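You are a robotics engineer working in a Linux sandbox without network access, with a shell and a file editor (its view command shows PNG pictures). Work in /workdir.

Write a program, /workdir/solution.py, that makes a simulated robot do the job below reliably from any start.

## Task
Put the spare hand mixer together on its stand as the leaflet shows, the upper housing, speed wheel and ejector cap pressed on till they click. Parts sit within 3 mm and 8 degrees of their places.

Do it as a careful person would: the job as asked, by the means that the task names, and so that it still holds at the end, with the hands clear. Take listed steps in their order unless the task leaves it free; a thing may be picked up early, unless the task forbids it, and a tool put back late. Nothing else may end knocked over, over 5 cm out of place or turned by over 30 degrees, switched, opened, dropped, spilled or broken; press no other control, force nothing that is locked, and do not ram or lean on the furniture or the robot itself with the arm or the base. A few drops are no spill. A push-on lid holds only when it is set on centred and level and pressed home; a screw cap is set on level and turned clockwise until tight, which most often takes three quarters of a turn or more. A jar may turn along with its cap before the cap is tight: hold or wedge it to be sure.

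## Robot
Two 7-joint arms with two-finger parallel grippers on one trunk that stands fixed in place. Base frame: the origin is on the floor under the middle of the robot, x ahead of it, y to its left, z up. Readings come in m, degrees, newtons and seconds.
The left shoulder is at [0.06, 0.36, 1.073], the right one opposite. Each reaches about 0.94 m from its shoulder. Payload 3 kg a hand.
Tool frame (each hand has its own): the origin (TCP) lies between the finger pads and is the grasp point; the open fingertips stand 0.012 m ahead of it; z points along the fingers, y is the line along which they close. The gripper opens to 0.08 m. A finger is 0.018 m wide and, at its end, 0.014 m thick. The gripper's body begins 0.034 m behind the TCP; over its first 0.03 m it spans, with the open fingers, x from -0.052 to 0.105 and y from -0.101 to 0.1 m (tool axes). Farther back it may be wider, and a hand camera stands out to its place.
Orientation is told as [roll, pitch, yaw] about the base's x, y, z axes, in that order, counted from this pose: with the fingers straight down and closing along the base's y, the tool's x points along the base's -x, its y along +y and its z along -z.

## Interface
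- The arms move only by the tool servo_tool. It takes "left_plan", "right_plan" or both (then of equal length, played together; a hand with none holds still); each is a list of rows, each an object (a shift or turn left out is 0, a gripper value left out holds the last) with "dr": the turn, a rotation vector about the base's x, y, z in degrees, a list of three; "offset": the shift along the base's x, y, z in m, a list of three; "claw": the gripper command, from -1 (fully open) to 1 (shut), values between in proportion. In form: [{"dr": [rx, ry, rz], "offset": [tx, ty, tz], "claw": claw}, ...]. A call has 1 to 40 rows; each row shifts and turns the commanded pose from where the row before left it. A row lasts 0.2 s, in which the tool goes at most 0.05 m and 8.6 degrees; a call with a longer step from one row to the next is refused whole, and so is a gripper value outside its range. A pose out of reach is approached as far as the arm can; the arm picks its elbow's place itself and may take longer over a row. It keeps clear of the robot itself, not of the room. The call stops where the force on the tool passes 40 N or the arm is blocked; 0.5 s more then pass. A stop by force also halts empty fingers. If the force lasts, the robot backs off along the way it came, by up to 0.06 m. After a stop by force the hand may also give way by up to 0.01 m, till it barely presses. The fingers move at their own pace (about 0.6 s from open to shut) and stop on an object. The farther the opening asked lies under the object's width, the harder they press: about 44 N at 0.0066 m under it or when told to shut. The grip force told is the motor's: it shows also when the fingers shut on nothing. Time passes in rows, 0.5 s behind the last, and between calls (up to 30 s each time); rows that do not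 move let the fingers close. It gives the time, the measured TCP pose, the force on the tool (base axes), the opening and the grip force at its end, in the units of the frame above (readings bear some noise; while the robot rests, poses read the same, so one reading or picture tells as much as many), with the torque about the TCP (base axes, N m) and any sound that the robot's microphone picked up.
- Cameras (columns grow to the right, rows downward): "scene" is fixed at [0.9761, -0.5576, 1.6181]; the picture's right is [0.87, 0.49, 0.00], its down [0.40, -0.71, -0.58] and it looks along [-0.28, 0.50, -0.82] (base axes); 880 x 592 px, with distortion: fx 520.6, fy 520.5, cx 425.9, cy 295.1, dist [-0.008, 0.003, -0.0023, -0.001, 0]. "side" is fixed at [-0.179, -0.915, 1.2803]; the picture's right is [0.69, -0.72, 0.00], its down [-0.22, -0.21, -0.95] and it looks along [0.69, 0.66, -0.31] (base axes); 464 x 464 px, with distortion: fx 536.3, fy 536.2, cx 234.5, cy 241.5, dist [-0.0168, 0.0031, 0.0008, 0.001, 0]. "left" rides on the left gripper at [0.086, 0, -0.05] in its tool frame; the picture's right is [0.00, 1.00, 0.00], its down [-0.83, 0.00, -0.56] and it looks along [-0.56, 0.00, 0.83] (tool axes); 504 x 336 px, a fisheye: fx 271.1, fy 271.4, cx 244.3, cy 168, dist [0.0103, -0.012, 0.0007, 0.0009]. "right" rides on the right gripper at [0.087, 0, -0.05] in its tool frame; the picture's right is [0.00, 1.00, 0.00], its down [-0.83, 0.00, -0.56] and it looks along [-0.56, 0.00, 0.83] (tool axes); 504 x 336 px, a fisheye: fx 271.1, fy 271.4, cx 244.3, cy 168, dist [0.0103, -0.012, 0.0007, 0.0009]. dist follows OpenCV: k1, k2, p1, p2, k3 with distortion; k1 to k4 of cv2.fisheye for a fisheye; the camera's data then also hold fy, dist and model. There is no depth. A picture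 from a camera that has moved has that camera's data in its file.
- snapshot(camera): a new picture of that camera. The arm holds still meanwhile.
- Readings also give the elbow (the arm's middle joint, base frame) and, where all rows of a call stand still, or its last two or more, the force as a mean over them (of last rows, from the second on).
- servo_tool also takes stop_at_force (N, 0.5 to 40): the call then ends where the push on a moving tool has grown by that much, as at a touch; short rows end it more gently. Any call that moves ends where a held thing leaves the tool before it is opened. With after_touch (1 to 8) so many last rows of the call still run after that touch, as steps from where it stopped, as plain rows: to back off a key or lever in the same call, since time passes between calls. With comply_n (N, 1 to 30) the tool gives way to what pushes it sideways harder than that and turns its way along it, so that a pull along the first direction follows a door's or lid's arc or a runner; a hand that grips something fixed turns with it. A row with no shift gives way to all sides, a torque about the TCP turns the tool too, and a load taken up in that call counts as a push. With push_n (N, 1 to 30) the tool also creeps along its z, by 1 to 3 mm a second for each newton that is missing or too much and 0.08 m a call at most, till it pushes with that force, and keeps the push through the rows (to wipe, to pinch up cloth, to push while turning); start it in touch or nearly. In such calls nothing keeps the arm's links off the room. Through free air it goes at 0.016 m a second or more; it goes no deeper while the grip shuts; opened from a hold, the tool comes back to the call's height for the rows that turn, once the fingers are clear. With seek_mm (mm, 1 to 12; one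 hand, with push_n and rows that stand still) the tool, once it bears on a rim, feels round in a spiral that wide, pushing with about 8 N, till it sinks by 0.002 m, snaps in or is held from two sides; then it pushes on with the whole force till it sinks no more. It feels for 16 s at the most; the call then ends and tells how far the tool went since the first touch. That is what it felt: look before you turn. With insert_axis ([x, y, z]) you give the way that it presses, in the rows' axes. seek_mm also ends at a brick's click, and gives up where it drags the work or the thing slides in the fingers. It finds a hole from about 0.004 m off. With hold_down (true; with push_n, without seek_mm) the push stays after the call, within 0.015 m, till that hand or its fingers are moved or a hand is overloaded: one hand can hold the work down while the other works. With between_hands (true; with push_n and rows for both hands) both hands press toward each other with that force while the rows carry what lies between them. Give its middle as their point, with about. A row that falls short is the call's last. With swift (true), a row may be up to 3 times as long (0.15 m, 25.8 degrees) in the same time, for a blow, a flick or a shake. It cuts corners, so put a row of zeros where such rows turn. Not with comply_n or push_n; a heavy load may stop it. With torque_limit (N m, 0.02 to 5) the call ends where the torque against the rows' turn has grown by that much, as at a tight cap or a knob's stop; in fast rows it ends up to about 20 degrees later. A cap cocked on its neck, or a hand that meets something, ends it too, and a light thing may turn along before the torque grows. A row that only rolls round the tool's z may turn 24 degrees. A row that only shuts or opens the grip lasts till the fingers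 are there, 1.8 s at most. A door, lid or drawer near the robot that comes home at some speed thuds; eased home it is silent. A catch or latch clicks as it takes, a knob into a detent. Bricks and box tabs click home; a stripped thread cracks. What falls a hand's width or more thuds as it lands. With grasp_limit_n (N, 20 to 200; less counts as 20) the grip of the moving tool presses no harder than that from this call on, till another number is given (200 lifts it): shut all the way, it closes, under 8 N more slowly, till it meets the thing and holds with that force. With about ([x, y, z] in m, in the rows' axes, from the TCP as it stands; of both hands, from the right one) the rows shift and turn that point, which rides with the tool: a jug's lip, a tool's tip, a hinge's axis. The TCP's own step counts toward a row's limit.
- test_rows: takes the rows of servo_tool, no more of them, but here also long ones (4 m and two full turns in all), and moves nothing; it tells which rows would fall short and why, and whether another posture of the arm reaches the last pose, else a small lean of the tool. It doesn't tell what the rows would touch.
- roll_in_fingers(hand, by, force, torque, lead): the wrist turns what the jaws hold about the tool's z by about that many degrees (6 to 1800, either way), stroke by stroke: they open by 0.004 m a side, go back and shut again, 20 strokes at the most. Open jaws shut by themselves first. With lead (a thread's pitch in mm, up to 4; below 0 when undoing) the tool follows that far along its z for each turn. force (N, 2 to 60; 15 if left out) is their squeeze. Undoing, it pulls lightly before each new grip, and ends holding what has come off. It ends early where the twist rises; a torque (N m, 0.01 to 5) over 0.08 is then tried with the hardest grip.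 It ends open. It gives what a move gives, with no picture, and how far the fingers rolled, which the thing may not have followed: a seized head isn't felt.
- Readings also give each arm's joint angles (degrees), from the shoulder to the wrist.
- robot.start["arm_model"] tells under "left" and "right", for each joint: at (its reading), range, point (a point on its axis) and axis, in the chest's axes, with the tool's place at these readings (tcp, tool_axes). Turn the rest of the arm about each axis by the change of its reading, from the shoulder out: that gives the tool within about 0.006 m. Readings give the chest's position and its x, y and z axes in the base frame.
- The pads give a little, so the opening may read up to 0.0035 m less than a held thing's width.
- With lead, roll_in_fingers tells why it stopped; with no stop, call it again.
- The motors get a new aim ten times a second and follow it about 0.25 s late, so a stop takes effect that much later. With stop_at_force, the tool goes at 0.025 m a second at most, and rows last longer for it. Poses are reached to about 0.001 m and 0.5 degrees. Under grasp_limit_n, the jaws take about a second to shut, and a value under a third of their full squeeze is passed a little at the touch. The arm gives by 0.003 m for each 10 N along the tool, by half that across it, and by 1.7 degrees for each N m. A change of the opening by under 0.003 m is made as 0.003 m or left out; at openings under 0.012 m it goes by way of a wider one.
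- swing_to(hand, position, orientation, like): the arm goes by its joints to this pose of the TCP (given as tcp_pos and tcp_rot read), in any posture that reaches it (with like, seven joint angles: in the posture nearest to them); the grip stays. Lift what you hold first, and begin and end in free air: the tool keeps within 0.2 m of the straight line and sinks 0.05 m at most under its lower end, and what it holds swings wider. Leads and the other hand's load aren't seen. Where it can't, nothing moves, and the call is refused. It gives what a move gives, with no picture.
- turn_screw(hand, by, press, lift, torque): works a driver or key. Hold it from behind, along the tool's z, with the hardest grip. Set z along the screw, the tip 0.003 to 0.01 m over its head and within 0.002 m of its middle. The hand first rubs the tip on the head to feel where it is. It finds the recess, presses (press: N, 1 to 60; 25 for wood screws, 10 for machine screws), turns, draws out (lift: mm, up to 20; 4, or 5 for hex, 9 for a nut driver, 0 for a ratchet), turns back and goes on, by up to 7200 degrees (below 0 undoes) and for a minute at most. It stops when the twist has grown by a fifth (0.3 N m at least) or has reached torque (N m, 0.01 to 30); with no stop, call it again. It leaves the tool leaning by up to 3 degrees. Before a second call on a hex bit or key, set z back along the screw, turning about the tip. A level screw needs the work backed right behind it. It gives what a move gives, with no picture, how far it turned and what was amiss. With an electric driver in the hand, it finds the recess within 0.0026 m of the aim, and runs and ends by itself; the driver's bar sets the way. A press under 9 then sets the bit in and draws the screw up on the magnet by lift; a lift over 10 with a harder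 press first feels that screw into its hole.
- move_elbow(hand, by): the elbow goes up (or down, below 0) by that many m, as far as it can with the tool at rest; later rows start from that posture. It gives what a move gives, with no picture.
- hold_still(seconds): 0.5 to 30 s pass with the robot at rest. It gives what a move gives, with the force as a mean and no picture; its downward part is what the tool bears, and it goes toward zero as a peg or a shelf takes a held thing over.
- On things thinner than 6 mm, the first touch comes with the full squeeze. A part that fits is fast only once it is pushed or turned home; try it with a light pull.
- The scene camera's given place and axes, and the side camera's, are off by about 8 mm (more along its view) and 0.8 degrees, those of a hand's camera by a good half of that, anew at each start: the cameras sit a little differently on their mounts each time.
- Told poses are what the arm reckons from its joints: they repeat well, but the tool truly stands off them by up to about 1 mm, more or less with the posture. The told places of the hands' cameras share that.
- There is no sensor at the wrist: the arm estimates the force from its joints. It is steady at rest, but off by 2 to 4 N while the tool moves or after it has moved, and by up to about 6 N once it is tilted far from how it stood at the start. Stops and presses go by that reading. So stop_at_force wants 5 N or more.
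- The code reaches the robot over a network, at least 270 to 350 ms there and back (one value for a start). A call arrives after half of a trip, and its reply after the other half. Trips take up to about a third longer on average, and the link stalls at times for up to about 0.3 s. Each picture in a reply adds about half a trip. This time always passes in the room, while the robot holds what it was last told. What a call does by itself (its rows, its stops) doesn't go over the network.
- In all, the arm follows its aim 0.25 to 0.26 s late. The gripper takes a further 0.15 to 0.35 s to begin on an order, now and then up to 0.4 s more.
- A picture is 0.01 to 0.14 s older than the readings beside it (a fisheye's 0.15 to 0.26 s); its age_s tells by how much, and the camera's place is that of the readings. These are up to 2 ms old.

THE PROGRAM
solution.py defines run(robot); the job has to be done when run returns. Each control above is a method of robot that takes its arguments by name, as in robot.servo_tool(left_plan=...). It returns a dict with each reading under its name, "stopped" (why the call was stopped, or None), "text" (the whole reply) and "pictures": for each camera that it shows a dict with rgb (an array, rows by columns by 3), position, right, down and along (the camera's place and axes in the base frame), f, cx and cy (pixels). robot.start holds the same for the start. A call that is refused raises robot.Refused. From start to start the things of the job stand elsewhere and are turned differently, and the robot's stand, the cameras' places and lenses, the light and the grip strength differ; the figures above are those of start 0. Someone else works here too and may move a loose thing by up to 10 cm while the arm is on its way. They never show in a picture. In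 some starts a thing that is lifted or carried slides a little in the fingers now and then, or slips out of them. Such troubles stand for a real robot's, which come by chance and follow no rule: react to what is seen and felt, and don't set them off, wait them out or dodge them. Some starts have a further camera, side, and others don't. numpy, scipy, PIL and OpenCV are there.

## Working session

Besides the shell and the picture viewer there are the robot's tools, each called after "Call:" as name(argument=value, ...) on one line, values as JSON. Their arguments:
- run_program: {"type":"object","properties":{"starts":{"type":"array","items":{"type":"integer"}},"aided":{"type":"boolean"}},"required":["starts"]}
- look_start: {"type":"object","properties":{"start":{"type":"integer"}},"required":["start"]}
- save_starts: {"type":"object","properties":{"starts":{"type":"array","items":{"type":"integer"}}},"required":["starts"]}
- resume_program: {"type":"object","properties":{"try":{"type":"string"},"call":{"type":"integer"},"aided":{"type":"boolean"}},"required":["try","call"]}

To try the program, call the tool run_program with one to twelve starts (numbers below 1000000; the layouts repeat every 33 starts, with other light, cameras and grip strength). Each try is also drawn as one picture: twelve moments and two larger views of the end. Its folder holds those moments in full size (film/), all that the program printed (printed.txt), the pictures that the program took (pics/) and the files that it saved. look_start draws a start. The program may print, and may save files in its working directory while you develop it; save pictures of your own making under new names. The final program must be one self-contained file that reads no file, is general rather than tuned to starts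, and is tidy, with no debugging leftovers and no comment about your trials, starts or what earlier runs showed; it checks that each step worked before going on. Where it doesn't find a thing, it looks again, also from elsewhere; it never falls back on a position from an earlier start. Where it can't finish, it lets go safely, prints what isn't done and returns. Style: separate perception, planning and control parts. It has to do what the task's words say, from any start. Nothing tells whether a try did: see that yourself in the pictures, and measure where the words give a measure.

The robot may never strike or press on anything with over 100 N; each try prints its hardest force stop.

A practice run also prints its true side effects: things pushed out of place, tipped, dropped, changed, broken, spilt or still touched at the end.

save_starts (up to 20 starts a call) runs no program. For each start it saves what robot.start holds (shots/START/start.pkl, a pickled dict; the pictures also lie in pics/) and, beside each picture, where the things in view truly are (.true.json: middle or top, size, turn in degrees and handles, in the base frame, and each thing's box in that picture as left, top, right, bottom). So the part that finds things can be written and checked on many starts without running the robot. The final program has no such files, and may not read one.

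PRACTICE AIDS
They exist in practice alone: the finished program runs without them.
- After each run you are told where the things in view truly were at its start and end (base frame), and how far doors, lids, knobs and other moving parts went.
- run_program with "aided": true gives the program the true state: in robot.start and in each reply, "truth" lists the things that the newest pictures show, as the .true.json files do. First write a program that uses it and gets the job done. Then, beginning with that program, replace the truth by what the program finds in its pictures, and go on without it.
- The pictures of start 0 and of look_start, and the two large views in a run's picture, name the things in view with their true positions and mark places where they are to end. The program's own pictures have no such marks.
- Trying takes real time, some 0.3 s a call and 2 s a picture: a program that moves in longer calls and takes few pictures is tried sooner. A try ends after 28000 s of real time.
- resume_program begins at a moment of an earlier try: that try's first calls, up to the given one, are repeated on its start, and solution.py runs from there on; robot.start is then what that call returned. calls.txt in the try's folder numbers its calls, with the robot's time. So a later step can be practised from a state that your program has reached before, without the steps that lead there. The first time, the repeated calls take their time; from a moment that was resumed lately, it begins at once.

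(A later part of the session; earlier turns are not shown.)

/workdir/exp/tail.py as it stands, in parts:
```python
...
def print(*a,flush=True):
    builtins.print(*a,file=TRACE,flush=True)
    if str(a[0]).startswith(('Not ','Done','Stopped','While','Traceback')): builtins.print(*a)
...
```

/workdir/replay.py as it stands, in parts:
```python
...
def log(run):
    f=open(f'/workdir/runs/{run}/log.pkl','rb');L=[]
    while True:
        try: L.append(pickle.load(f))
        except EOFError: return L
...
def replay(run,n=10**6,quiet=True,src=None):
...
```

Call:
run_program(starts=[424,425,426,427,428,429,430,431,432,452,453,455])

```text
start 424: the program ran to its end; ended at 828 s after 316 calls; force stops 0; side effects: none; picture: runs/033_start424/film.png
truly, at the start (base frame, m): lower mixer housing middle [0.7, 0.165, 0.757], turned -91.0 degrees; worm wheel middle [0.828, 0.268, 0.77], turned -92.0 degrees; brush holder middle [0.606, -0.299, 0.758], turned -67.0 degrees; spare beater middle [0.907, 0.309, 0.819], turned -92.0 degrees; worm wheel middle [0.825, 0.208, 0.77], turned -92.0 degrees; brush holder middle [0.69, -0.343, 0.758], turned -88.0 degrees; spare beater middle [0.904, 0.229, 0.819], turned -92.0 degrees; mixer motor middle [0.64, -0.111, 0.758], turned -106.0 degrees; speed switch middle [0.644, -0.333, 0.759], turned -86.0 degrees; ejector yoke middle [0.636, -0.215, 0.752], turned -111.0 degrees; ejector spring middle [0.83, 0.322, 0.756], turned -92.0 degrees; upper mixer housing middle [0.802, -0.429, 0.791], turned -84.0 degrees; speed wheel middle [0.697, -0.273, 0.747], turned -99.0 degrees; ejector cap middle [0.663, -0.416, 0.749], turned -116.0 degrees; mixer stand middle [0.764, -0.106, 0.763], turned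 -90.0 degrees; drying board middle [0.867, 0.241, 0.756], turned -92.0 degrees
truly, at the end (base frame, m): lower mixer housing middle [0.765, -0.089, 0.777], turned -90.0 degrees; worm wheel middle [0.747, -0.039, 0.788], turned -104.0 degrees; brush holder middle [0.784, -0.122, 0.782], turned -90.0 degrees; spare beater middle [0.792, -0.205, 0.831], turned -179.0 degrees; worm wheel middle [0.782, -0.039, 0.788], turned -62.0 degrees; brush holder middle [0.745, -0.123, 0.782], turned -91.0 degrees; spare beater middle [0.733, -0.207, 0.831], turned -179.0 degrees; mixer motor middle [0.764, -0.086, 0.782], turned -90.0 degrees; speed switch middle [0.765, -0.164, 0.783], turned -91.0 degrees; ejector yoke middle [0.765, -0.04, 0.81], turned -90.0 degrees; upper mixer housing middle [0.765, -0.089, 0.84], turned -90.0 degrees; speed wheel middle [0.765, -0.069, 0.889], turned -23.0 degrees; ejector cap middle [0.764, -0.033, 0.891], turned 57.0 degrees
Done: the mixer is assembled.

start 425: the program ran to its end; ended at 1030 s after 394 calls; force stops 0; side effects: none; picture: runs/033_start425/film.png
truly, at the start (base frame, m): lower mixer housing middle [0.631, 0.18, 0.757], turned -97.0 degrees; worm wheel middle [0.79, 0.204, 0.77], turned -68.0 degrees; brush holder middle [0.654, -0.166, 0.758], turned -106.0 degrees; spare beater middle [0.845, 0.274, 0.819], turned -68.0 degrees; worm wheel middle [0.812, 0.148, 0.77], turned -68.0 degrees; brush holder middle [0.644, -0.389, 0.758], turned -96.0 degrees; spare beater middle [0.875, 0.2, 0.819], turned -68.0 degrees; mixer motor middle [0.628, -0.009, 0.758], turned -98.0 degrees; speed switch middle [0.691, -0.351, 0.759], turned -59.0 degrees; ejector yoke middle [0.653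, -0.254, 0.752], turned -114.0 degrees; ejector spring middle [0.77, 0.255, 0.756], turned -68.0 degrees; upper mixer housing middle [0.863, -0.371, 0.791], turned -82.0 degrees; speed wheel middle [0.761, -0.324, 0.747], turned -78.0 degrees; ejector cap middle [0.764, -0.367, 0.749], turned -58.0 degrees; mixer stand middle [0.764, -0.106, 0.763], turned -90.0 degrees; drying board middle [0.837, 0.195, 0.756], turned -68.0 degrees
truly, at the end (base frame, m): lower mixer housing middle [0.765, -0.089, 0.777], turned -90.0 degrees; worm wheel middle [0.783, -0.039, 0.788], turned -86.0 degrees; brush holder middle [0.785, -0.123, 0.782], turned -90.0 degrees; spare beater middle [0.79, -0.205, 0.831], turned -97.0 degrees; worm wheel middle [0.748, -0.039, 0.788], turned -80.0 degrees; brush holder middle [0.745, -0.123, 0.782], turned -89.0 degrees; spare beater middle [0.736, -0.208, 0.831], turned 179.0 degrees; mixer motor middle [0.765, -0.087, 0.782], turned -90.0 degrees; speed switch middle [0.764, -0.164, 0.783], turned -89.0 degrees; ejector yoke middle [0.765, -0.039, 0.81], turned -90.0 degrees; upper mixer housing middle [0.765, -0.089, 0.84], turned -90.0 degrees; speed wheel middle [0.765, -0.069, 0.889], turned -20.0 degrees; ejector cap middle [0.765, -0.033, 0.891], turned 62.0 degrees
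Setback: the speed wheel has slipped out.
Done: the mixer is assembled.

start 426: the program ran to its end; ended at 836 s after 329 calls; force stops 0; side effects: none; picture: runs/033_start426/film.png
truly, at the start (base frame, m): lower mixer housing middle [0.662, 0.135, 0.757], turned -87.0 degrees; worm wheel middle [0.787, 0.208, 0.77], turned -102.0 degrees; brush holder middle [0.708, -0.261, 0.758], turned -78.0 degrees; spare beater middle [0.872, 0.237, 0.819], turned -102.0 degrees; worm wheel middle [0.775, 0.149, 0.77], turned -102.0 degrees; brush holder middle [0.635, -0.384, 0.758], turned -98.0 degrees; spare beater middle [0.856, 0.158, 0.819], turned -102.0 degrees; mixer motor middle [0.599, -0.098, 0.758], turned -100.0 degrees; speed switch middle [0.703, -0.478, 0.759], turned -105.0 degrees; ejector yoke middle [0.606, -0.213, 0.752], turned -104.0 degrees; ejector spring middle [0.798, 0.262, 0.756], turned -102.0 degrees; upper mixer housing middle [0.809, -0.39, 0.791], turned -83.0 degrees; speed wheel middle [0.683, -0.316, 0.747], turned -112.0 degrees; ejector cap middle [0.625, -0.291, 0.749], turned -62.0 degrees; drying board middle [0.822, 0.176, 0.756], turned -102.0 degrees; mixer stand middle [0.764, -0.106, 0.763], turned -90.0 degrees
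truly, at the end (base frame, m): lower mixer housing middle [0.765, -0.089, 0.777], turned -90.0 degrees; worm wheel middle [0.747, -0.039, 0.788], turned -94.0 degrees; brush holder middle [0.746, -0.123, 0.782], turned -89.0 degrees; spare beater middle [0.793, -0.208, 0.831], turned -180.0 degrees; worm wheel middle [0.782, -0.039, 0.788], turned -105.0 degrees; brush holder middle [0.785, -0.123, 0.782], turned -90.0 degrees; spare beater middle [0.736, -0.21, 0.831], turned 180.0 degrees; mixer motor middle [0.765, -0.086, 0.782], turned -90.0 degrees; speed switch middle [0.765, -0.163, 0.783], turned -90.0 degrees; ejector yoke middle [0.765, -0.038, 0.81], turned -90.0 degrees; upper mixer housing middle [0.765, -0.089, 0.84], turned -90.0 degrees; speed wheel middle [0.765, -0.069, 0.889], turned -29.0 degrees; ejector cap middle [0.765, -0.033, 0.891], turned 109.0 degrees
Done: the mixer is assembled.

start 427: the program ran to its end; ended at 827 s after 328 calls; force stops 0; side effects: none; picture: runs/033_start427/film.png
truly, at the start (base frame, m): lower mixer housing middle [0.626, 0.067, 0.757], turned -93.0 degrees; worm wheel middle [0.819, 0.187, 0.77], turned -83.0 degrees; brush holder middle [0.666, -0.184, 0.758], turned -85.0 degrees; spare beater middle [0.89, 0.24, 0.819], turned -83.0 degrees; worm wheel middle [0.826, 0.127, 0.77], turned -83.0 degrees; brush holder middle [0.698, -0.273, 0.758], turned -108.0 degrees; spare beater middle [0.9, 0.161, 0.819], turned -83.0 degrees; mixer motor middle [0.604, -0.127, 0.758], turned -74.0 degrees; speed switch middle [0.6, -0.447, 0.759], turned -122.0 degrees; ejector yoke middle [0.607, -0.262, 0.752], turned -107.0 degrees; ejector spring middle [0.812, 0.241, 0.756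], turned -83.0 degrees; upper mixer housing middle [0.821, -0.4, 0.791], turned -78.0 degrees; speed wheel middle [0.611, -0.31, 0.747], turned -68.0 degrees; ejector cap middle [0.714, -0.328, 0.749], turned -72.0 degrees; drying board middle [0.862, 0.167, 0.756], turned -83.0 degrees; mixer stand middle [0.764, -0.106, 0.763], turned -90.0 degrees
truly, at the end (base frame, m): lower mixer housing middle [0.764, -0.09, 0.777], turned -90.0 degrees; worm wheel middle [0.747, -0.04, 0.788], turned -82.0 degrees; brush holder middle [0.784, -0.123, 0.782], turned -90.0 degrees; spare beater middle [0.792, -0.208, 0.831], turned -180.0 degrees; worm wheel middle [0.782, -0.039, 0.788], turned -109.0 degrees; brush holder middle [0.745, -0.123, 0.782], turned -90.0 degrees; spare beater middle [0.738, -0.206, 0.831], turned -180.0 degrees; mixer motor middle [0.765, -0.087, 0.782], turned -90.0 degrees; speed switch middle [0.764, -0.164, 0.783], turned -90.0 degrees; ejector yoke middle [0.765, -0.039, 0.81], turned -89.0 degrees; ejector spring middle [0.764, -0.039, 0.815], turned -73.0 degrees; upper mixer housing middle [0.764, -0.09, 0.84], turned -90.0 degrees; speed wheel middle [0.764, -0.07, 0.889], turned 22.0 degrees; ejector cap middle [0.764, -0.034, 0.891], turned 90.0 degrees
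Done: the mixer is assembled.

start 428: the program ran to its end; ended at 1025 s after 387 calls; force stops 0; side effects: none; picture: runs/033_start428/film.png
truly, at the start (base frame, m): lower mixer housing middle [0.642, 0.108, 0.757], turned -96.0 degrees; worm wheel middle [0.768, 0.211, 0.77], turned -86.0 degrees; brush holder middle [0.652, -0.278, 0.758], turned -117.0 degrees; spare beater middle [0.842, 0.261, 0.819], turned -86.0 degrees; worm wheel middle [0.772, 0.151, 0.77], turned -86.0 degrees; brush holder middle [0.705, -0.277, 0.758], turned -97.0 degrees; spare beater middle [0.848, 0.181, 0.819], turned -86.0 degrees; mixer motor middle [0.618, -0.087, 0.758], turned -72.0 degrees; speed switch middle [0.632, -0.458, 0.759], turned -97.0 degrees; ejector yoke middle [0.613, -0.229, 0.752], turned -90.0 degrees; ejector spring middle [0.764, 0.266, 0.756], turned -86.0 degrees; upper mixer housing middle [0.819, -0.366, 0.791], turned -80.0 degrees; speed wheel middle [0.704, -0.357, 0.747], turned -97.0 degrees; ejector cap middle [0.641, -0.398, 0.749], turned -107.0 degrees; mixer stand middle [0.764, -0.106, 0.763], turned -90.0 degrees; drying board middle [0.81, 0.188, 0.756], turned -86.0 degrees
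truly, at the end (base frame, m): lower mixer housing middle [0.764, -0.09, 0.777], turned -90.0 degrees; worm wheel middle [0.746, -0.039, 0.788], turned -105.0 degrees; brush holder middle [0.784, -0.123, 0.782], turned -90.0 degrees; spare beater middle [0.792, -0.208, 0.831], turned -176.0 degrees; worm wheel middle [0.781, -0.039, 0.788], turned -97.0 degrees; brush holder middle [0.744, -0.123, 0.782], turned -89.0 degrees; spare beater middle [0.736, -0.208, 0.831], turned 179.0 degrees; mixer motor middle [0.764, -0.086, 0.782], turned -90.0 degrees; speed switch middle [0.764, -0.163, 0.783], turned -90.0 degrees; ejector yoke middle [0.764, -0.04, 0.81], turned -90.0 degrees; ejector spring middle [0.763, -0.04, 0.815], turned -57.0 degrees; upper mixer housing middle [0.764, -0.09, 0.84], turned -90.0 degrees; speed wheel middle [0.764, -0.07, 0.889], turned -7.0 degrees; ejector cap middle [0.763, -0.034, 0.891], turned 59.0 degrees
Setback: the beater has slipped out.
Done: the mixer is assembled.

start 429: the program ran to its end; ended at 1229 s after 437 calls; force stops 0; side effects: none; picture: runs/033_start429/film.png
truly, at the start (base frame, m): lower mixer housing middle [0.639, 0.16, 0.757], turned -89.0 degrees; worm wheel middle [0.776, 0.181, 0.77], turned -87.0 degrees; brush holder middle [0.661, -0.184, 0.758], turned -125.0 degrees; spare beater middle [0.851, 0.23, 0.819], turned -87.0 degrees; worm wheel middle [0.779, 0.121, 0.77], turned -87.0 degrees; brush holder middle [0.739, -0.263, 0.758], turned -94.0 degrees; spare beater middle [0.855, 0.15, 0.819], turned -87.0 degrees; mixer motor middle [0.665, -0.028, 0.758], turned -92.0 degrees; speed switch middle [0.629, -0.428, 0.759], turned -73.0 degrees; ejector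 yoke middle [0.61, -0.127, 0.752], turned -67.0 degrees; ejector spring middle [0.773, 0.236, 0.756], turned -87.0 degrees; upper mixer housing middle [0.816, -0.416, 0.791], turned -78.0 degrees; speed wheel middle [0.657, -0.27, 0.747], turned -65.0 degrees; ejector cap middle [0.676, -0.406, 0.749], turned -120.0 degrees; mixer stand middle [0.764, -0.106, 0.763], turned -90.0 degrees; drying board middle [0.817, 0.158, 0.756], turned -87.0 degrees
truly, at the end (base frame, m): lower mixer housing middle [0.765, -0.09, 0.777], turned -90.0 degrees; worm wheel middle [0.782, -0.041, 0.788], turned -126.0 degrees; brush holder middle [0.785, -0.124, 0.782], turned -90.0 degrees; spare beater middle [0.79, -0.208, 0.831], turned -177.0 degrees; worm wheel middle [0.747, -0.04, 0.788], turned -99.0 degrees; brush holder middle [0.745, -0.124, 0.782], turned 90.0 degrees; spare beater middle [0.736, -0.205, 0.831], turned -179.0 degrees; mixer motor middle [0.765, -0.087, 0.782], turned -90.0 degrees; speed switch middle [0.764, -0.165, 0.783], turned -90.0 degrees; ejector yoke middle [0.765, -0.041, 0.81], turned -90.0 degrees; upper mixer housing middle [0.765, -0.09, 0.84], turned -90.0 degrees; speed wheel middle [0.765, -0.07, 0.889], turned 20.0 degrees; ejector cap middle [0.765, -0.034, 0.891], turned 49.0 degrees
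Setback: the worm wheel has slipped out.
Setback: the brush holder has slipped out.
Setback: the speed switch has slipped out.
Done: the mixer is assembled.

start 430: the program ran to its end; ended at 853 s after 350 calls; force stops 0; side effects: none; picture: runs/033_start430/film.png
truly, at the start (base frame, m): lower mixer housing middle [0.636, 0.214, 0.757], turned -100.0 degrees; worm wheel middle [0.785, 0.269, 0.77], turned -81.0 degrees; brush holder middle [0.598, -0.306, 0.758], turned -65.0 degrees; spare beater middle [0.854, 0.325, 0.819], turned -81.0 degrees; worm wheel middle [0.794, 0.21, 0.77], turned -81.0 degrees; brush holder middle [0.641, -0.345, 0.758], turned -114.0 degrees; spare beater middle [0.866, 0.246, 0.819], turned -81.0 degrees; mixer motor middle [0.637, 0.001, 0.758], turned -122.0 degrees; speed switch middle [0.642, -0.422, 0.759], turned -76.0 degrees; ejector yoke middle [0.651, -0.207, 0.752], turned -74.0 degrees; ejector spring middle [0.777, 0.323, 0.756], turned -81.0 degrees; upper mixer housing middle [0.848, -0.417, 0.791], turned -67.0 degrees; speed wheel middle [0.666, -0.309, 0.747], turned -75.0 degrees; ejector cap middle [0.713, -0.448, 0.749], turned -102.0 degrees; drying board middle [0.828, 0.25, 0.756], turned -81.0 degrees; mixer stand middle [0.764, -0.106, 0.763], turned -90.0 degrees
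truly, at the end (base frame, m): lower mixer housing middle [0.765, -0.089, 0.777], turned -90.0 degrees; worm wheel middle [0.782, -0.04, 0.788], turned -89.0 degrees; brush holder middle [0.745, -0.123, 0.782], turned -90.0 degrees; spare beater middle [0.792, -0.208, 0.831], turned -178.0 degrees; worm wheel middle [0.747, -0.04, 0.788], turned -90.0 degrees; brush holder middle [0.785, -0.123, 0.782], turned -90.0 degrees; spare beater middle [0.736, -0.206, 0.831], turned -180.0 degrees; mixer motor middle [0.765, -0.086, 0.782], turned -90.0 degrees; speed switch middle [0.765, -0.164, 0.783], turned -90.0 degrees; ejector yoke middle [0.765, -0.039, 0.81], turned -89.0 degrees; upper mixer housing middle [0.765, -0.089, 0.84], turned -90.0 degrees; speed wheel middle [0.765, -0.069, 0.889], turned 13.0 degrees; ejector cap middle [0.765, -0.033, 0.891], turned 68.0 degrees
Done: the mixer is assembled.

start 431: the program ran to its end; ended at 867 s after 345 calls; force stops 0; side effects: none; picture: runs/033_start431/film.png
truly, at the start (base frame, m): lower mixer housing middle [0.674, 0.229, 0.757], turned -78.0 degrees; worm wheel middle [0.8, 0.24, 0.77], turned -82.0 degrees; brush holder middle [0.602, -0.298, 0.758], turned -77.0 degrees; spare beater middle [0.87, 0.296, 0.819], turned -82.0 degrees; worm wheel middle [0.808, 0.181, 0.77], turned -82.0 degrees; brush holder middle [0.723, -0.364, 0.758], turned -95.0 degrees; spare beater middle [0.881, 0.216, 0.819], turned -82.0 degrees; mixer motor middle [0.659, -0.005, 0.758], turned -99.0 degrees; speed switch middle [0.631, -0.476, 0.759], turned -75.0 degrees; ejector yoke middle [0.657, -0.288, 0.752], turned -111.0 degrees; ejector spring middle [0.792, 0.294, 0.756],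 turned -82.0 degrees; upper mixer housing middle [0.838, -0.422, 0.791], turned -90.0 degrees; speed wheel middle [0.776, -0.29, 0.747], turned -118.0 degrees; ejector cap middle [0.706, -0.438, 0.749], turned -92.0 degrees; mixer stand middle [0.764, -0.106, 0.763], turned -90.0 degrees
truly, at the end (base frame, m): lower mixer housing middle [0.765, -0.09, 0.777], turned -90.0 degrees; worm wheel middle [0.747, -0.04, 0.788], turned -77.0 degrees; brush holder middle [0.784, -0.123, 0.782], turned -90.0 degrees; spare beater middle [0.736, -0.208, 0.831], turned -180.0 degrees; worm wheel middle [0.783, -0.04, 0.788], turned -98.0 degrees; brush holder middle [0.745, -0.123, 0.782], turned -88.0 degrees; spare beater middle [0.789, -0.208, 0.831], turned -179.0 degrees; mixer motor middle [0.765, -0.087, 0.782], turned -90.0 degrees; speed switch middle [0.764, -0.164, 0.783], turned -90.0 degrees; ejector yoke middle [0.766, -0.041, 0.81], turned -90.0 degrees; upper mixer housing middle [0.765, -0.09, 0.84], turned -90.0 degrees; speed wheel middle [0.765, -0.07, 0.889], turned -100.0 degrees; ejector cap middle [0.765, -0.034, 0.891], turned 83.0 degrees
Done: the mixer is assembled.

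start 432: the program ran to its end; ended at 1060 s after 387 calls; force stops 0; side effects: none; picture: runs/033_start432/film.png
truly, at the start (base frame, m): lower mixer housing middle [0.617, 0.131, 0.757], turned -96.0 degrees; worm wheel middle [0.775, 0.224, 0.77], turned -79.0 degrees; brush holder middle [0.69, -0.262, 0.758], turned -72.0 degrees; spare beater middle [0.842, 0.283, 0.819], turned -79.0 degrees; worm wheel middle [0.787, 0.165, 0.77], turned -79.0 degrees; brush holder middle [0.657, -0.278, 0.758], turned -58.0 degrees; spare beater middle [0.858, 0.204, 0.819], turned -79.0 degrees; mixer motor middle [0.63, -0.129, 0.758], turned -72.0 degrees; speed switch middle [0.599, -0.354, 0.759], turned -55.0 degrees; ejector yoke middle [0.603, -0.229, 0.752], turned -106.0 degrees; ejector spring middle [0.765, 0.278, 0.756], turned -79.0 degrees; upper mixer housing middle [0.865, -0.358, 0.791], turned -92.0 degrees; speed wheel middle [0.709, -0.343, 0.747], turned -75.0 degrees; ejector cap middle [0.774, -0.42, 0.749], turned -62.0 degrees; mixer stand middle [0.764, -0.106, 0.763], turned -90.0 degrees
truly, at the end (base frame, m): lower mixer housing middle [0.765, -0.089, 0.777], turned -90.0 degrees; worm wheel middle [0.747, -0.039, 0.788], turned -89.0 degrees; brush holder middle [0.784, -0.123, 0.782], turned -88.0 degrees; spare beater middle [0.793, -0.211, 0.831], turned -93.0 degrees; worm wheel middle [0.782, -0.039, 0.788], turned -124.0 degrees; brush holder middle [0.745, -0.123, 0.782], turned -90.0 degrees; spare beater middle [0.736, -0.208, 0.831], turned 180.0 degrees; mixer motor middle [0.764, -0.086, 0.782], turned -90.0 degrees; speed switch middle [0.765, -0.163, 0.783], turned -89.0 degrees; ejector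 yoke middle [0.765, -0.038, 0.81], turned -90.0 degrees; upper mixer housing middle [0.765, -0.089, 0.84], turned -90.0 degrees; speed wheel middle [0.765, -0.069, 0.889], turned 23.0 degrees; ejector cap middle [0.765, -0.033, 0.891], turned 111.0 degrees
Setback: the worm wheel has slipped out.
Done: the mixer is assembled.

start 452: the program ran to its end; ended at 1141 s after 427 calls; force stops 0; side effects: none; picture: runs/033_start452/film.png
truly, at the start (base frame, m): lower mixer housing middle [0.704, 0.206, 0.757], turned -98.0 degrees; worm wheel middle [0.82, 0.255, 0.77], turned -89.0 degrees; brush holder middle [0.733, -0.274, 0.758], turned -76.0 degrees; spare beater middle [0.897, 0.3, 0.819], turned -89.0 degrees; worm wheel middle [0.821, 0.195, 0.77], turned -89.0 degrees; brush holder middle [0.682, -0.354, 0.758], turned -117.0 degrees; spare beater middle [0.898, 0.22, 0.819], turned -89.0 degrees; mixer motor middle [0.625, -0.077, 0.758], turned -96.0 degrees; speed switch middle [0.711, -0.473, 0.759], turned -66.0 degrees; ejector yoke middle [0.626, -0.212, 0.752], turned -61.0 degrees; ejector spring middle [0.82, 0.31, 0.756], turned -89.0 degrees; upper mixer housing middle [0.827, -0.418, 0.791], turned -114.0 degrees; speed wheel middle [0.68, -0.295, 0.747], turned -117.0 degrees; ejector cap middle [0.696, -0.432, 0.749], turned -64.0 degrees; mixer stand middle [0.764, -0.106, 0.763], turned -90.0 degrees
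truly, at the end (base frame, m): lower mixer housing middle [0.765, -0.09, 0.777], turned -90.0 degrees; worm wheel middle [0.748, -0.04, 0.788], turned -78.0 degrees; brush holder middle [0.746, -0.123, 0.782], turned -90.0 degrees; spare beater middle [0.736, -0.208, 0.831], turned -178.0 degrees; worm wheel middle [0.783, -0.04, 0.788], turned -92.0 degrees; brush holder middle [0.785, -0.123, 0.782], turned -90.0 degrees; spare beater middle [0.791, -0.21, 0.831], turned -180.0 degrees; mixer motor middle [0.765, -0.086, 0.782], turned -90.0 degrees; speed switch middle [0.764, -0.164, 0.783], turned -90.0 degrees; ejector yoke middle [0.765, -0.04, 0.81], turned -90.0 degrees; upper mixer housing middle [0.765, -0.09, 0.84], turned -90.0 degrees; speed wheel middle [0.765, -0.07, 0.889], turned -33.0 degrees; ejector cap middle [0.765, -0.034, 0.891], turned 98.0 degrees
Setback: the upper housing has slipped out.
Done: the mixer is assembled.

start 453: the program ran to its end; ended at 967 s after 365 calls; force stops 0; side effects: none; picture: runs/033_start453/film.png
truly, at the start (base frame, m): lower mixer housing middle [0.612, 0.173, 0.757], turned -85.0 degrees; worm wheel middle [0.789, 0.218, 0.77], turned -65.0 degrees; brush holder middle [0.729, -0.355, 0.758], turned -96.0 degrees; spare beater middle [0.84, 0.291, 0.819], turned -65.0 degrees; worm wheel middle [0.814, 0.164, 0.77], turned -65.0 degrees; brush holder middle [0.65, -0.376, 0.758], turned -62.0 degrees; spare beater middle [0.874, 0.219, 0.819], turned -65.0 degrees; mixer motor middle [0.59, -0.067, 0.758], turned -89.0 degrees; speed switch middle [0.645, -0.33, 0.759], turned -73.0 degrees; ejector yoke middle [0.645, -0.227, 0.752], turned -129.0 degrees; ejector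 spring middle [0.766, 0.268, 0.756], turned -65.0 degrees; upper mixer housing middle [0.824, -0.384, 0.791], turned -85.0 degrees; speed wheel middle [0.687, -0.313, 0.747], turned -89.0 degrees; ejector cap middle [0.743, -0.439, 0.749], turned -128.0 degrees; mixer stand middle [0.764, -0.106, 0.763], turned -90.0 degrees; leaflet middle [1.059, -0.163, 0.873], turned -101.0 degrees
truly, at the end (base frame, m): lower mixer housing middle [0.765, -0.089, 0.777], turned -90.0 degrees; worm wheel middle [0.747, -0.039, 0.788], turned -80.0 degrees; brush holder middle [0.746, -0.122, 0.782], turned -89.0 degrees; spare beater middle [0.791, -0.21, 0.831], turned -92.0 degrees; worm wheel middle [0.782, -0.039, 0.788], turned -66.0 degrees; brush holder middle [0.785, -0.123, 0.782], turned -90.0 degrees; spare beater middle [0.736, -0.205, 0.831], turned -90.0 degrees; mixer motor middle [0.765, -0.086, 0.782], turned -90.0 degrees; speed switch middle [0.765, -0.163, 0.783], turned -89.0 degrees; ejector yoke middle [0.765, -0.038, 0.81], turned -90.0 degrees; ejector spring middle [0.765, -0.039, 0.815], turned -64.0 degrees; upper mixer housing middle [0.765, -0.089, 0.84], turned -90.0 degrees; speed wheel middle [0.765, -0.069, 0.889], turned -3.0 degrees; ejector cap middle [0.765, -0.033, 0.891], turned 39.0 degrees
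Setback: the fingers shut to 30.6 mm on the beater, not 45.0 mm.
Done: the mixer is assembled.

start 455: the program ran to its end; ended at 862 s after 331 calls; force stops 0; side effects: none; picture: runs/033_start455/film.png
truly, at the start (base frame, m): lower mixer housing middle [0.633, 0.126, 0.757], turned -81.0 degrees; worm wheel middle [0.809, 0.281, 0.77], turned -111.0 degrees; brush holder middle [0.683, -0.339, 0.758], turned -108.0 degrees; spare beater middle [0.897, 0.296, 0.819], turned -111.0 degrees; worm wheel middle [0.788, 0.225, 0.77], turned -111.0 degrees; brush holder middle [0.742, -0.344, 0.758], turned -72.0 degrees; spare beater middle [0.869, 0.221, 0.819], turned -111.0 degrees; mixer motor middle [0.651, -0.092, 0.758], turned -105.0 degrees; speed switch middle [0.671, -0.422, 0.759], turned -55.0 degrees; ejector yoke middle [0.717, -0.268, 0.752], turned -79.0 degrees; ejector spring middle [0.829, 0.333, 0.756], turned -111.0 degrees; upper mixer housing middle [0.832, -0.355, 0.791], turned -78.0 degrees; speed wheel middle [0.636, -0.317, 0.747], turned -108.0 degrees; ejector cap middle [0.735, -0.423, 0.749], turned -76.0 degrees; mixer stand middle [0.764, -0.106, 0.763], turned -90.0 degrees; drying board middle [0.838, 0.244, 0.756], turned -111.0 degrees
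truly, at the end (base frame, m): lower mixer housing middle [0.764, -0.089, 0.777], turned -90.0 degrees; worm wheel middle [0.747, -0.039, 0.788], turned -103.0 degrees; brush holder middle [0.784, -0.123, 0.782], turned -90.0 degrees; spare beater middle [0.736, -0.208, 0.831], turned -180.0 degrees; worm wheel middle [0.781, -0.039, 0.788], turned -138.0 degrees; brush holder middle [0.745, -0.123, 0.782], turned -90.0 degrees; spare beater middle [0.792, -0.208, 0.831], turned -180.0 degrees; mixer motor middle [0.764, -0.086, 0.782], turned -90.0 degrees; speed switch middle [0.765, -0.163, 0.783], turned -90.0 degrees; ejector yoke middle [0.764, -0.039, 0.81], turned -89.0 degrees; upper mixer housing middle [0.764, -0.089, 0.84], turned -89.0 degrees; speed wheel middle [0.764, -0.069, 0.889], turned -17.0 degrees; ejector cap middle [0.764, -0.033, 0.891], turned 90.0 degrees
Done: the mixer is assembled.
```

```bash
cd /workdir && export OMP_NUM_THREADS=1 OPENBLAS_NUM_THREADS=1 && python - <<'E'
import replay,glob,numpy as np
first=True
for d in sorted(glob.glob('runs/02[5-8]_*')+glob.glob('runs/030_*')):
    run=d[5:]
    try: L=replay.log(run)
    except Exception as e: continue
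    B={};st=None
    for name,k,r in L:
        for t in (r.get('truth') or []):
            if t['name']=='mixer stand': st=t
            if t['name']=='spare beater' and abs(t['centre'][2]-.831)<.002 and abs(t['centre'][1]+.208)<.008: B[t['centre'][0]>.764]=t
    if first and B: print(st,list(B.values())[0]);first=False
    if st: print(run[9:],[( (1000*(np.array(t['centre'][:2])-st['centre'][:2])-[28 if k else -28,-102]).round(1).tolist(),t.get('tilt')) for k,t in B.items()],end=' | ')
E
```

```text
{'name': 'mixer stand', 'centre': [0.763, -0.107, 0.763], 'size': [0.256, 0.112, 0.046], 'yaw': -91.0, 'tilt': 0, 'foot_top_z': [0.74, 0.786]} {'name': 'spare beater', 'centre': [0.79, -0.209, 0.831], 'size': [0.046, 0.046, 0.142], 'yaw': -177.0, 'tilt': 0, 'foot_top_z': [0.76, 0.902]}
330 [([-1.0, 0.0], 0), ([-1.0, 0.0], 0)] | 331 [([0.0, 0.0], 0), ([-0.0, 0.0], 0)] | 334 [([0.0, 3.0], 3), ([-0.0, 0.0], 0)] | 337 [] | 339 [] | 340 [([0.0, 3.0], 3), ([-2.0, 2.0], 3)] | 341 [([0.0, 0.0], 0), ([-0.0, -3.0], 3)] | 342 [([-1.0, 2.0], 2), ([-0.0, -2.0], 2)] | 344 [] | 345 [([2.0, -2.0], 2), ([-2.0, -2.0], 3)] | 346 [] | 347 [([-2.0, 1.0], 3), ([-0.0, 2.0], 2)] | 200 [([1.0, 2.0], 2), ([2.0, -2.0], 2)] | 201 [] | 337 [] | 339 [([2.0, -2.0], 2), ([-0.0, 0.0], 0)] | 340 [([1.0, -2.0], 2), ([1.0, 0.0], 0)] | 344 [([0.0, 3.0], 3), ([-0.0, 2.0], 2)] | 346 [([1.0, 0.0], 0), ([1.0, 2.0], 2)] | 348 [([3.0, -2.0], 3), ([-3.0, 0.0], 3)] | 349 [([0.0, -3.0], 3), ([-2.0, 1.0], 2)] | 350 [([0.0, 0.0], 0), ([-0.0, 2.0], 2)] | 351 [([1.0, 2.0], 2), ([-2.0, -2.0], 3)] | 352 [] | 337 [([3.0, -2.0], 3), ([1.0, 0.0], 0)] | 353 [([1.0, 0.0], 0), ([1.0, 2.0], 2)] | 354 [([-2.0, 3.0], 3), ([1.0, -2.0], 1)] | 355 [([1.0, 0.0], 0), ([-0.0, 0.0], 0)] | 356 [([-2.0, -1.0], 2), ([-0.0, 1.0], 0)] | 357 [([0.0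, 0.0], 0), ([-2.0, -1.0], 3)] | 358 [([0.0, 3.0], 3), ([1.0, 0.0], 0)] | 359 [([0.0, -1.0], 0), ([-2.0, 2.0], 3)] | 360 [([0.0, 0.0], 0), ([2.0, 2.0], 2)] | 361 [([0.0, 0.0], 0)] | 362 [([2.0, 0.0], 2), ([-1.0, -3.0], 3)] | 363 [([0.0, 0.0], 0), ([-0.0, -3.0], 3)] | 364 [] | 365 [] | 366 [] | 367 [] | 368 [] | 369 [] | 370 [([0.0, 0.0], 0)] | 371 [([0.0, 0.0], 0)] | 365 [] | 366 [] | 
```

```bash
cd /workdir && python springs.py 033; cat shots/0/pics/000_scene.true.json 2>/dev/null | head -c 2500; ls shots | head -3
```

```text
{"time_s": 0.0, "things": [{"name": "lower mixer housing", "centre": [0.639, 0.16, 0.757], "size": [0.184, 0.082, 0.034], "yaw": -89.0, "tilt": 0, "foot_top_z": [0.74, 0.774], "box": [417, 196, 477, 265]}, {"name": "worm wheel", "centre": [0.776, 0.181, 0.77], "size": [0.029, 0.029, 0.044], "yaw": -87.0, "tilt": 0, "foot_top_z": [0.748, 0.792], "box": [502, 234, 516, 250]}, {"name": "brush holder", "centre": [0.661, -0.184, 0.758], "size": [0.012, 0.014, 0.036], "yaw": -125.0, "tilt": 0, "foot_top_z": [0.74, 0.776], "box": [368, 344, 378, 361]}, {"name": "spare beater", "centre": [0.851, 0.23, 0.819], "size": [0.046, 0.046, 0.142], "yaw": -87.0, "tilt": 2, "foot_top_z": [0.747, 0.891], "box": [547, 197, 571, 240]}, {"name": "worm wheel", "centre": [0.779, 0.121, 0.77], "size": [0.029, 0.029, 0.044], "yaw": -87.0, "tilt": 0, "foot_top_z": [0.748, 0.792], "box": [491, 254, 506, 270]}, {"name": "brush holder", "centre": [0.739, -0.263, 0.758], "size": [0.012, 0.014, 0.036], "yaw": -94.0, "tilt": 0, "foot_top_z": [0.74, 0.776], "box": [381, 398, 392, 415]}, {"name": "spare beater", "centre": [0.855, 0.15, 0.819], "size": [0.046, 0.046, 0.142], "yaw": -87.0, "tilt": 2, "foot_top_z": [0.747, 0.891], "box": [535, 224, 559, 266]}, {"name": "mixer motor",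 "centre": [0.665, -0.028, 0.758], "size": [0.126, 0.044, 0.036], "yaw": -92.0, "tilt": 0, "foot_top_z": [0.74, 0.776], "box": [392, 272, 433, 322]}, {"name": "speed switch", "centre": [0.629, -0.428, 0.759], "size": [0.012, 0.026, 0.039], "yaw": -73.0, "tilt": 0, "foot_top_z": [0.74, 0.779], "box": [267, 450, 288, 466]}, {"name": "ejector yoke", "centre": [0.61, -0.127, 0.752], "size": [0.018, 0.056, 0.024], "yaw": -67.0, "tilt": 0, "foot_top_z": [0.74, 0.764], "box": [352, 316, 382, 329]}, {"name": "ejector spring", "centre": [0.773, 0.236, 0.756], "size": [0.013, 0.013, 0.016], "yaw": -87.0, "tilt": 0, "foot_top_z": [0.748, 0.764], "box": [514, 225, 521, 234]}, {"name": "upper mixer housing", "centre": [0.816, -0.416, 0.791], "size": [0.184, 0.082, 0.103], "yaw": -78.0, "tilt": 0, "foot_top_z": [0.74, 0.843], "box": [339, 449, 414, 577]}, {"name": "speed wheel", "centre": [0.657, -0.27, 0.747], "size": [0.021, 0.021, 0.014], "yaw": -65.0, "tilt": 0, "foot_top_z": [0.74, 0.754], "box": [340, 384, 352, 398]}, {"name": "ejector cap", "centre": [0.676, -0.406, 0.749], "size": [0.018, 0.018, 0.018], "yaw": -120.0, "tilt": 0, "foot_top_z": [0.74, 0.757], "box": [304, 456, 316, 469]}, {"name": "drying board", "centre":0
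1
10
```

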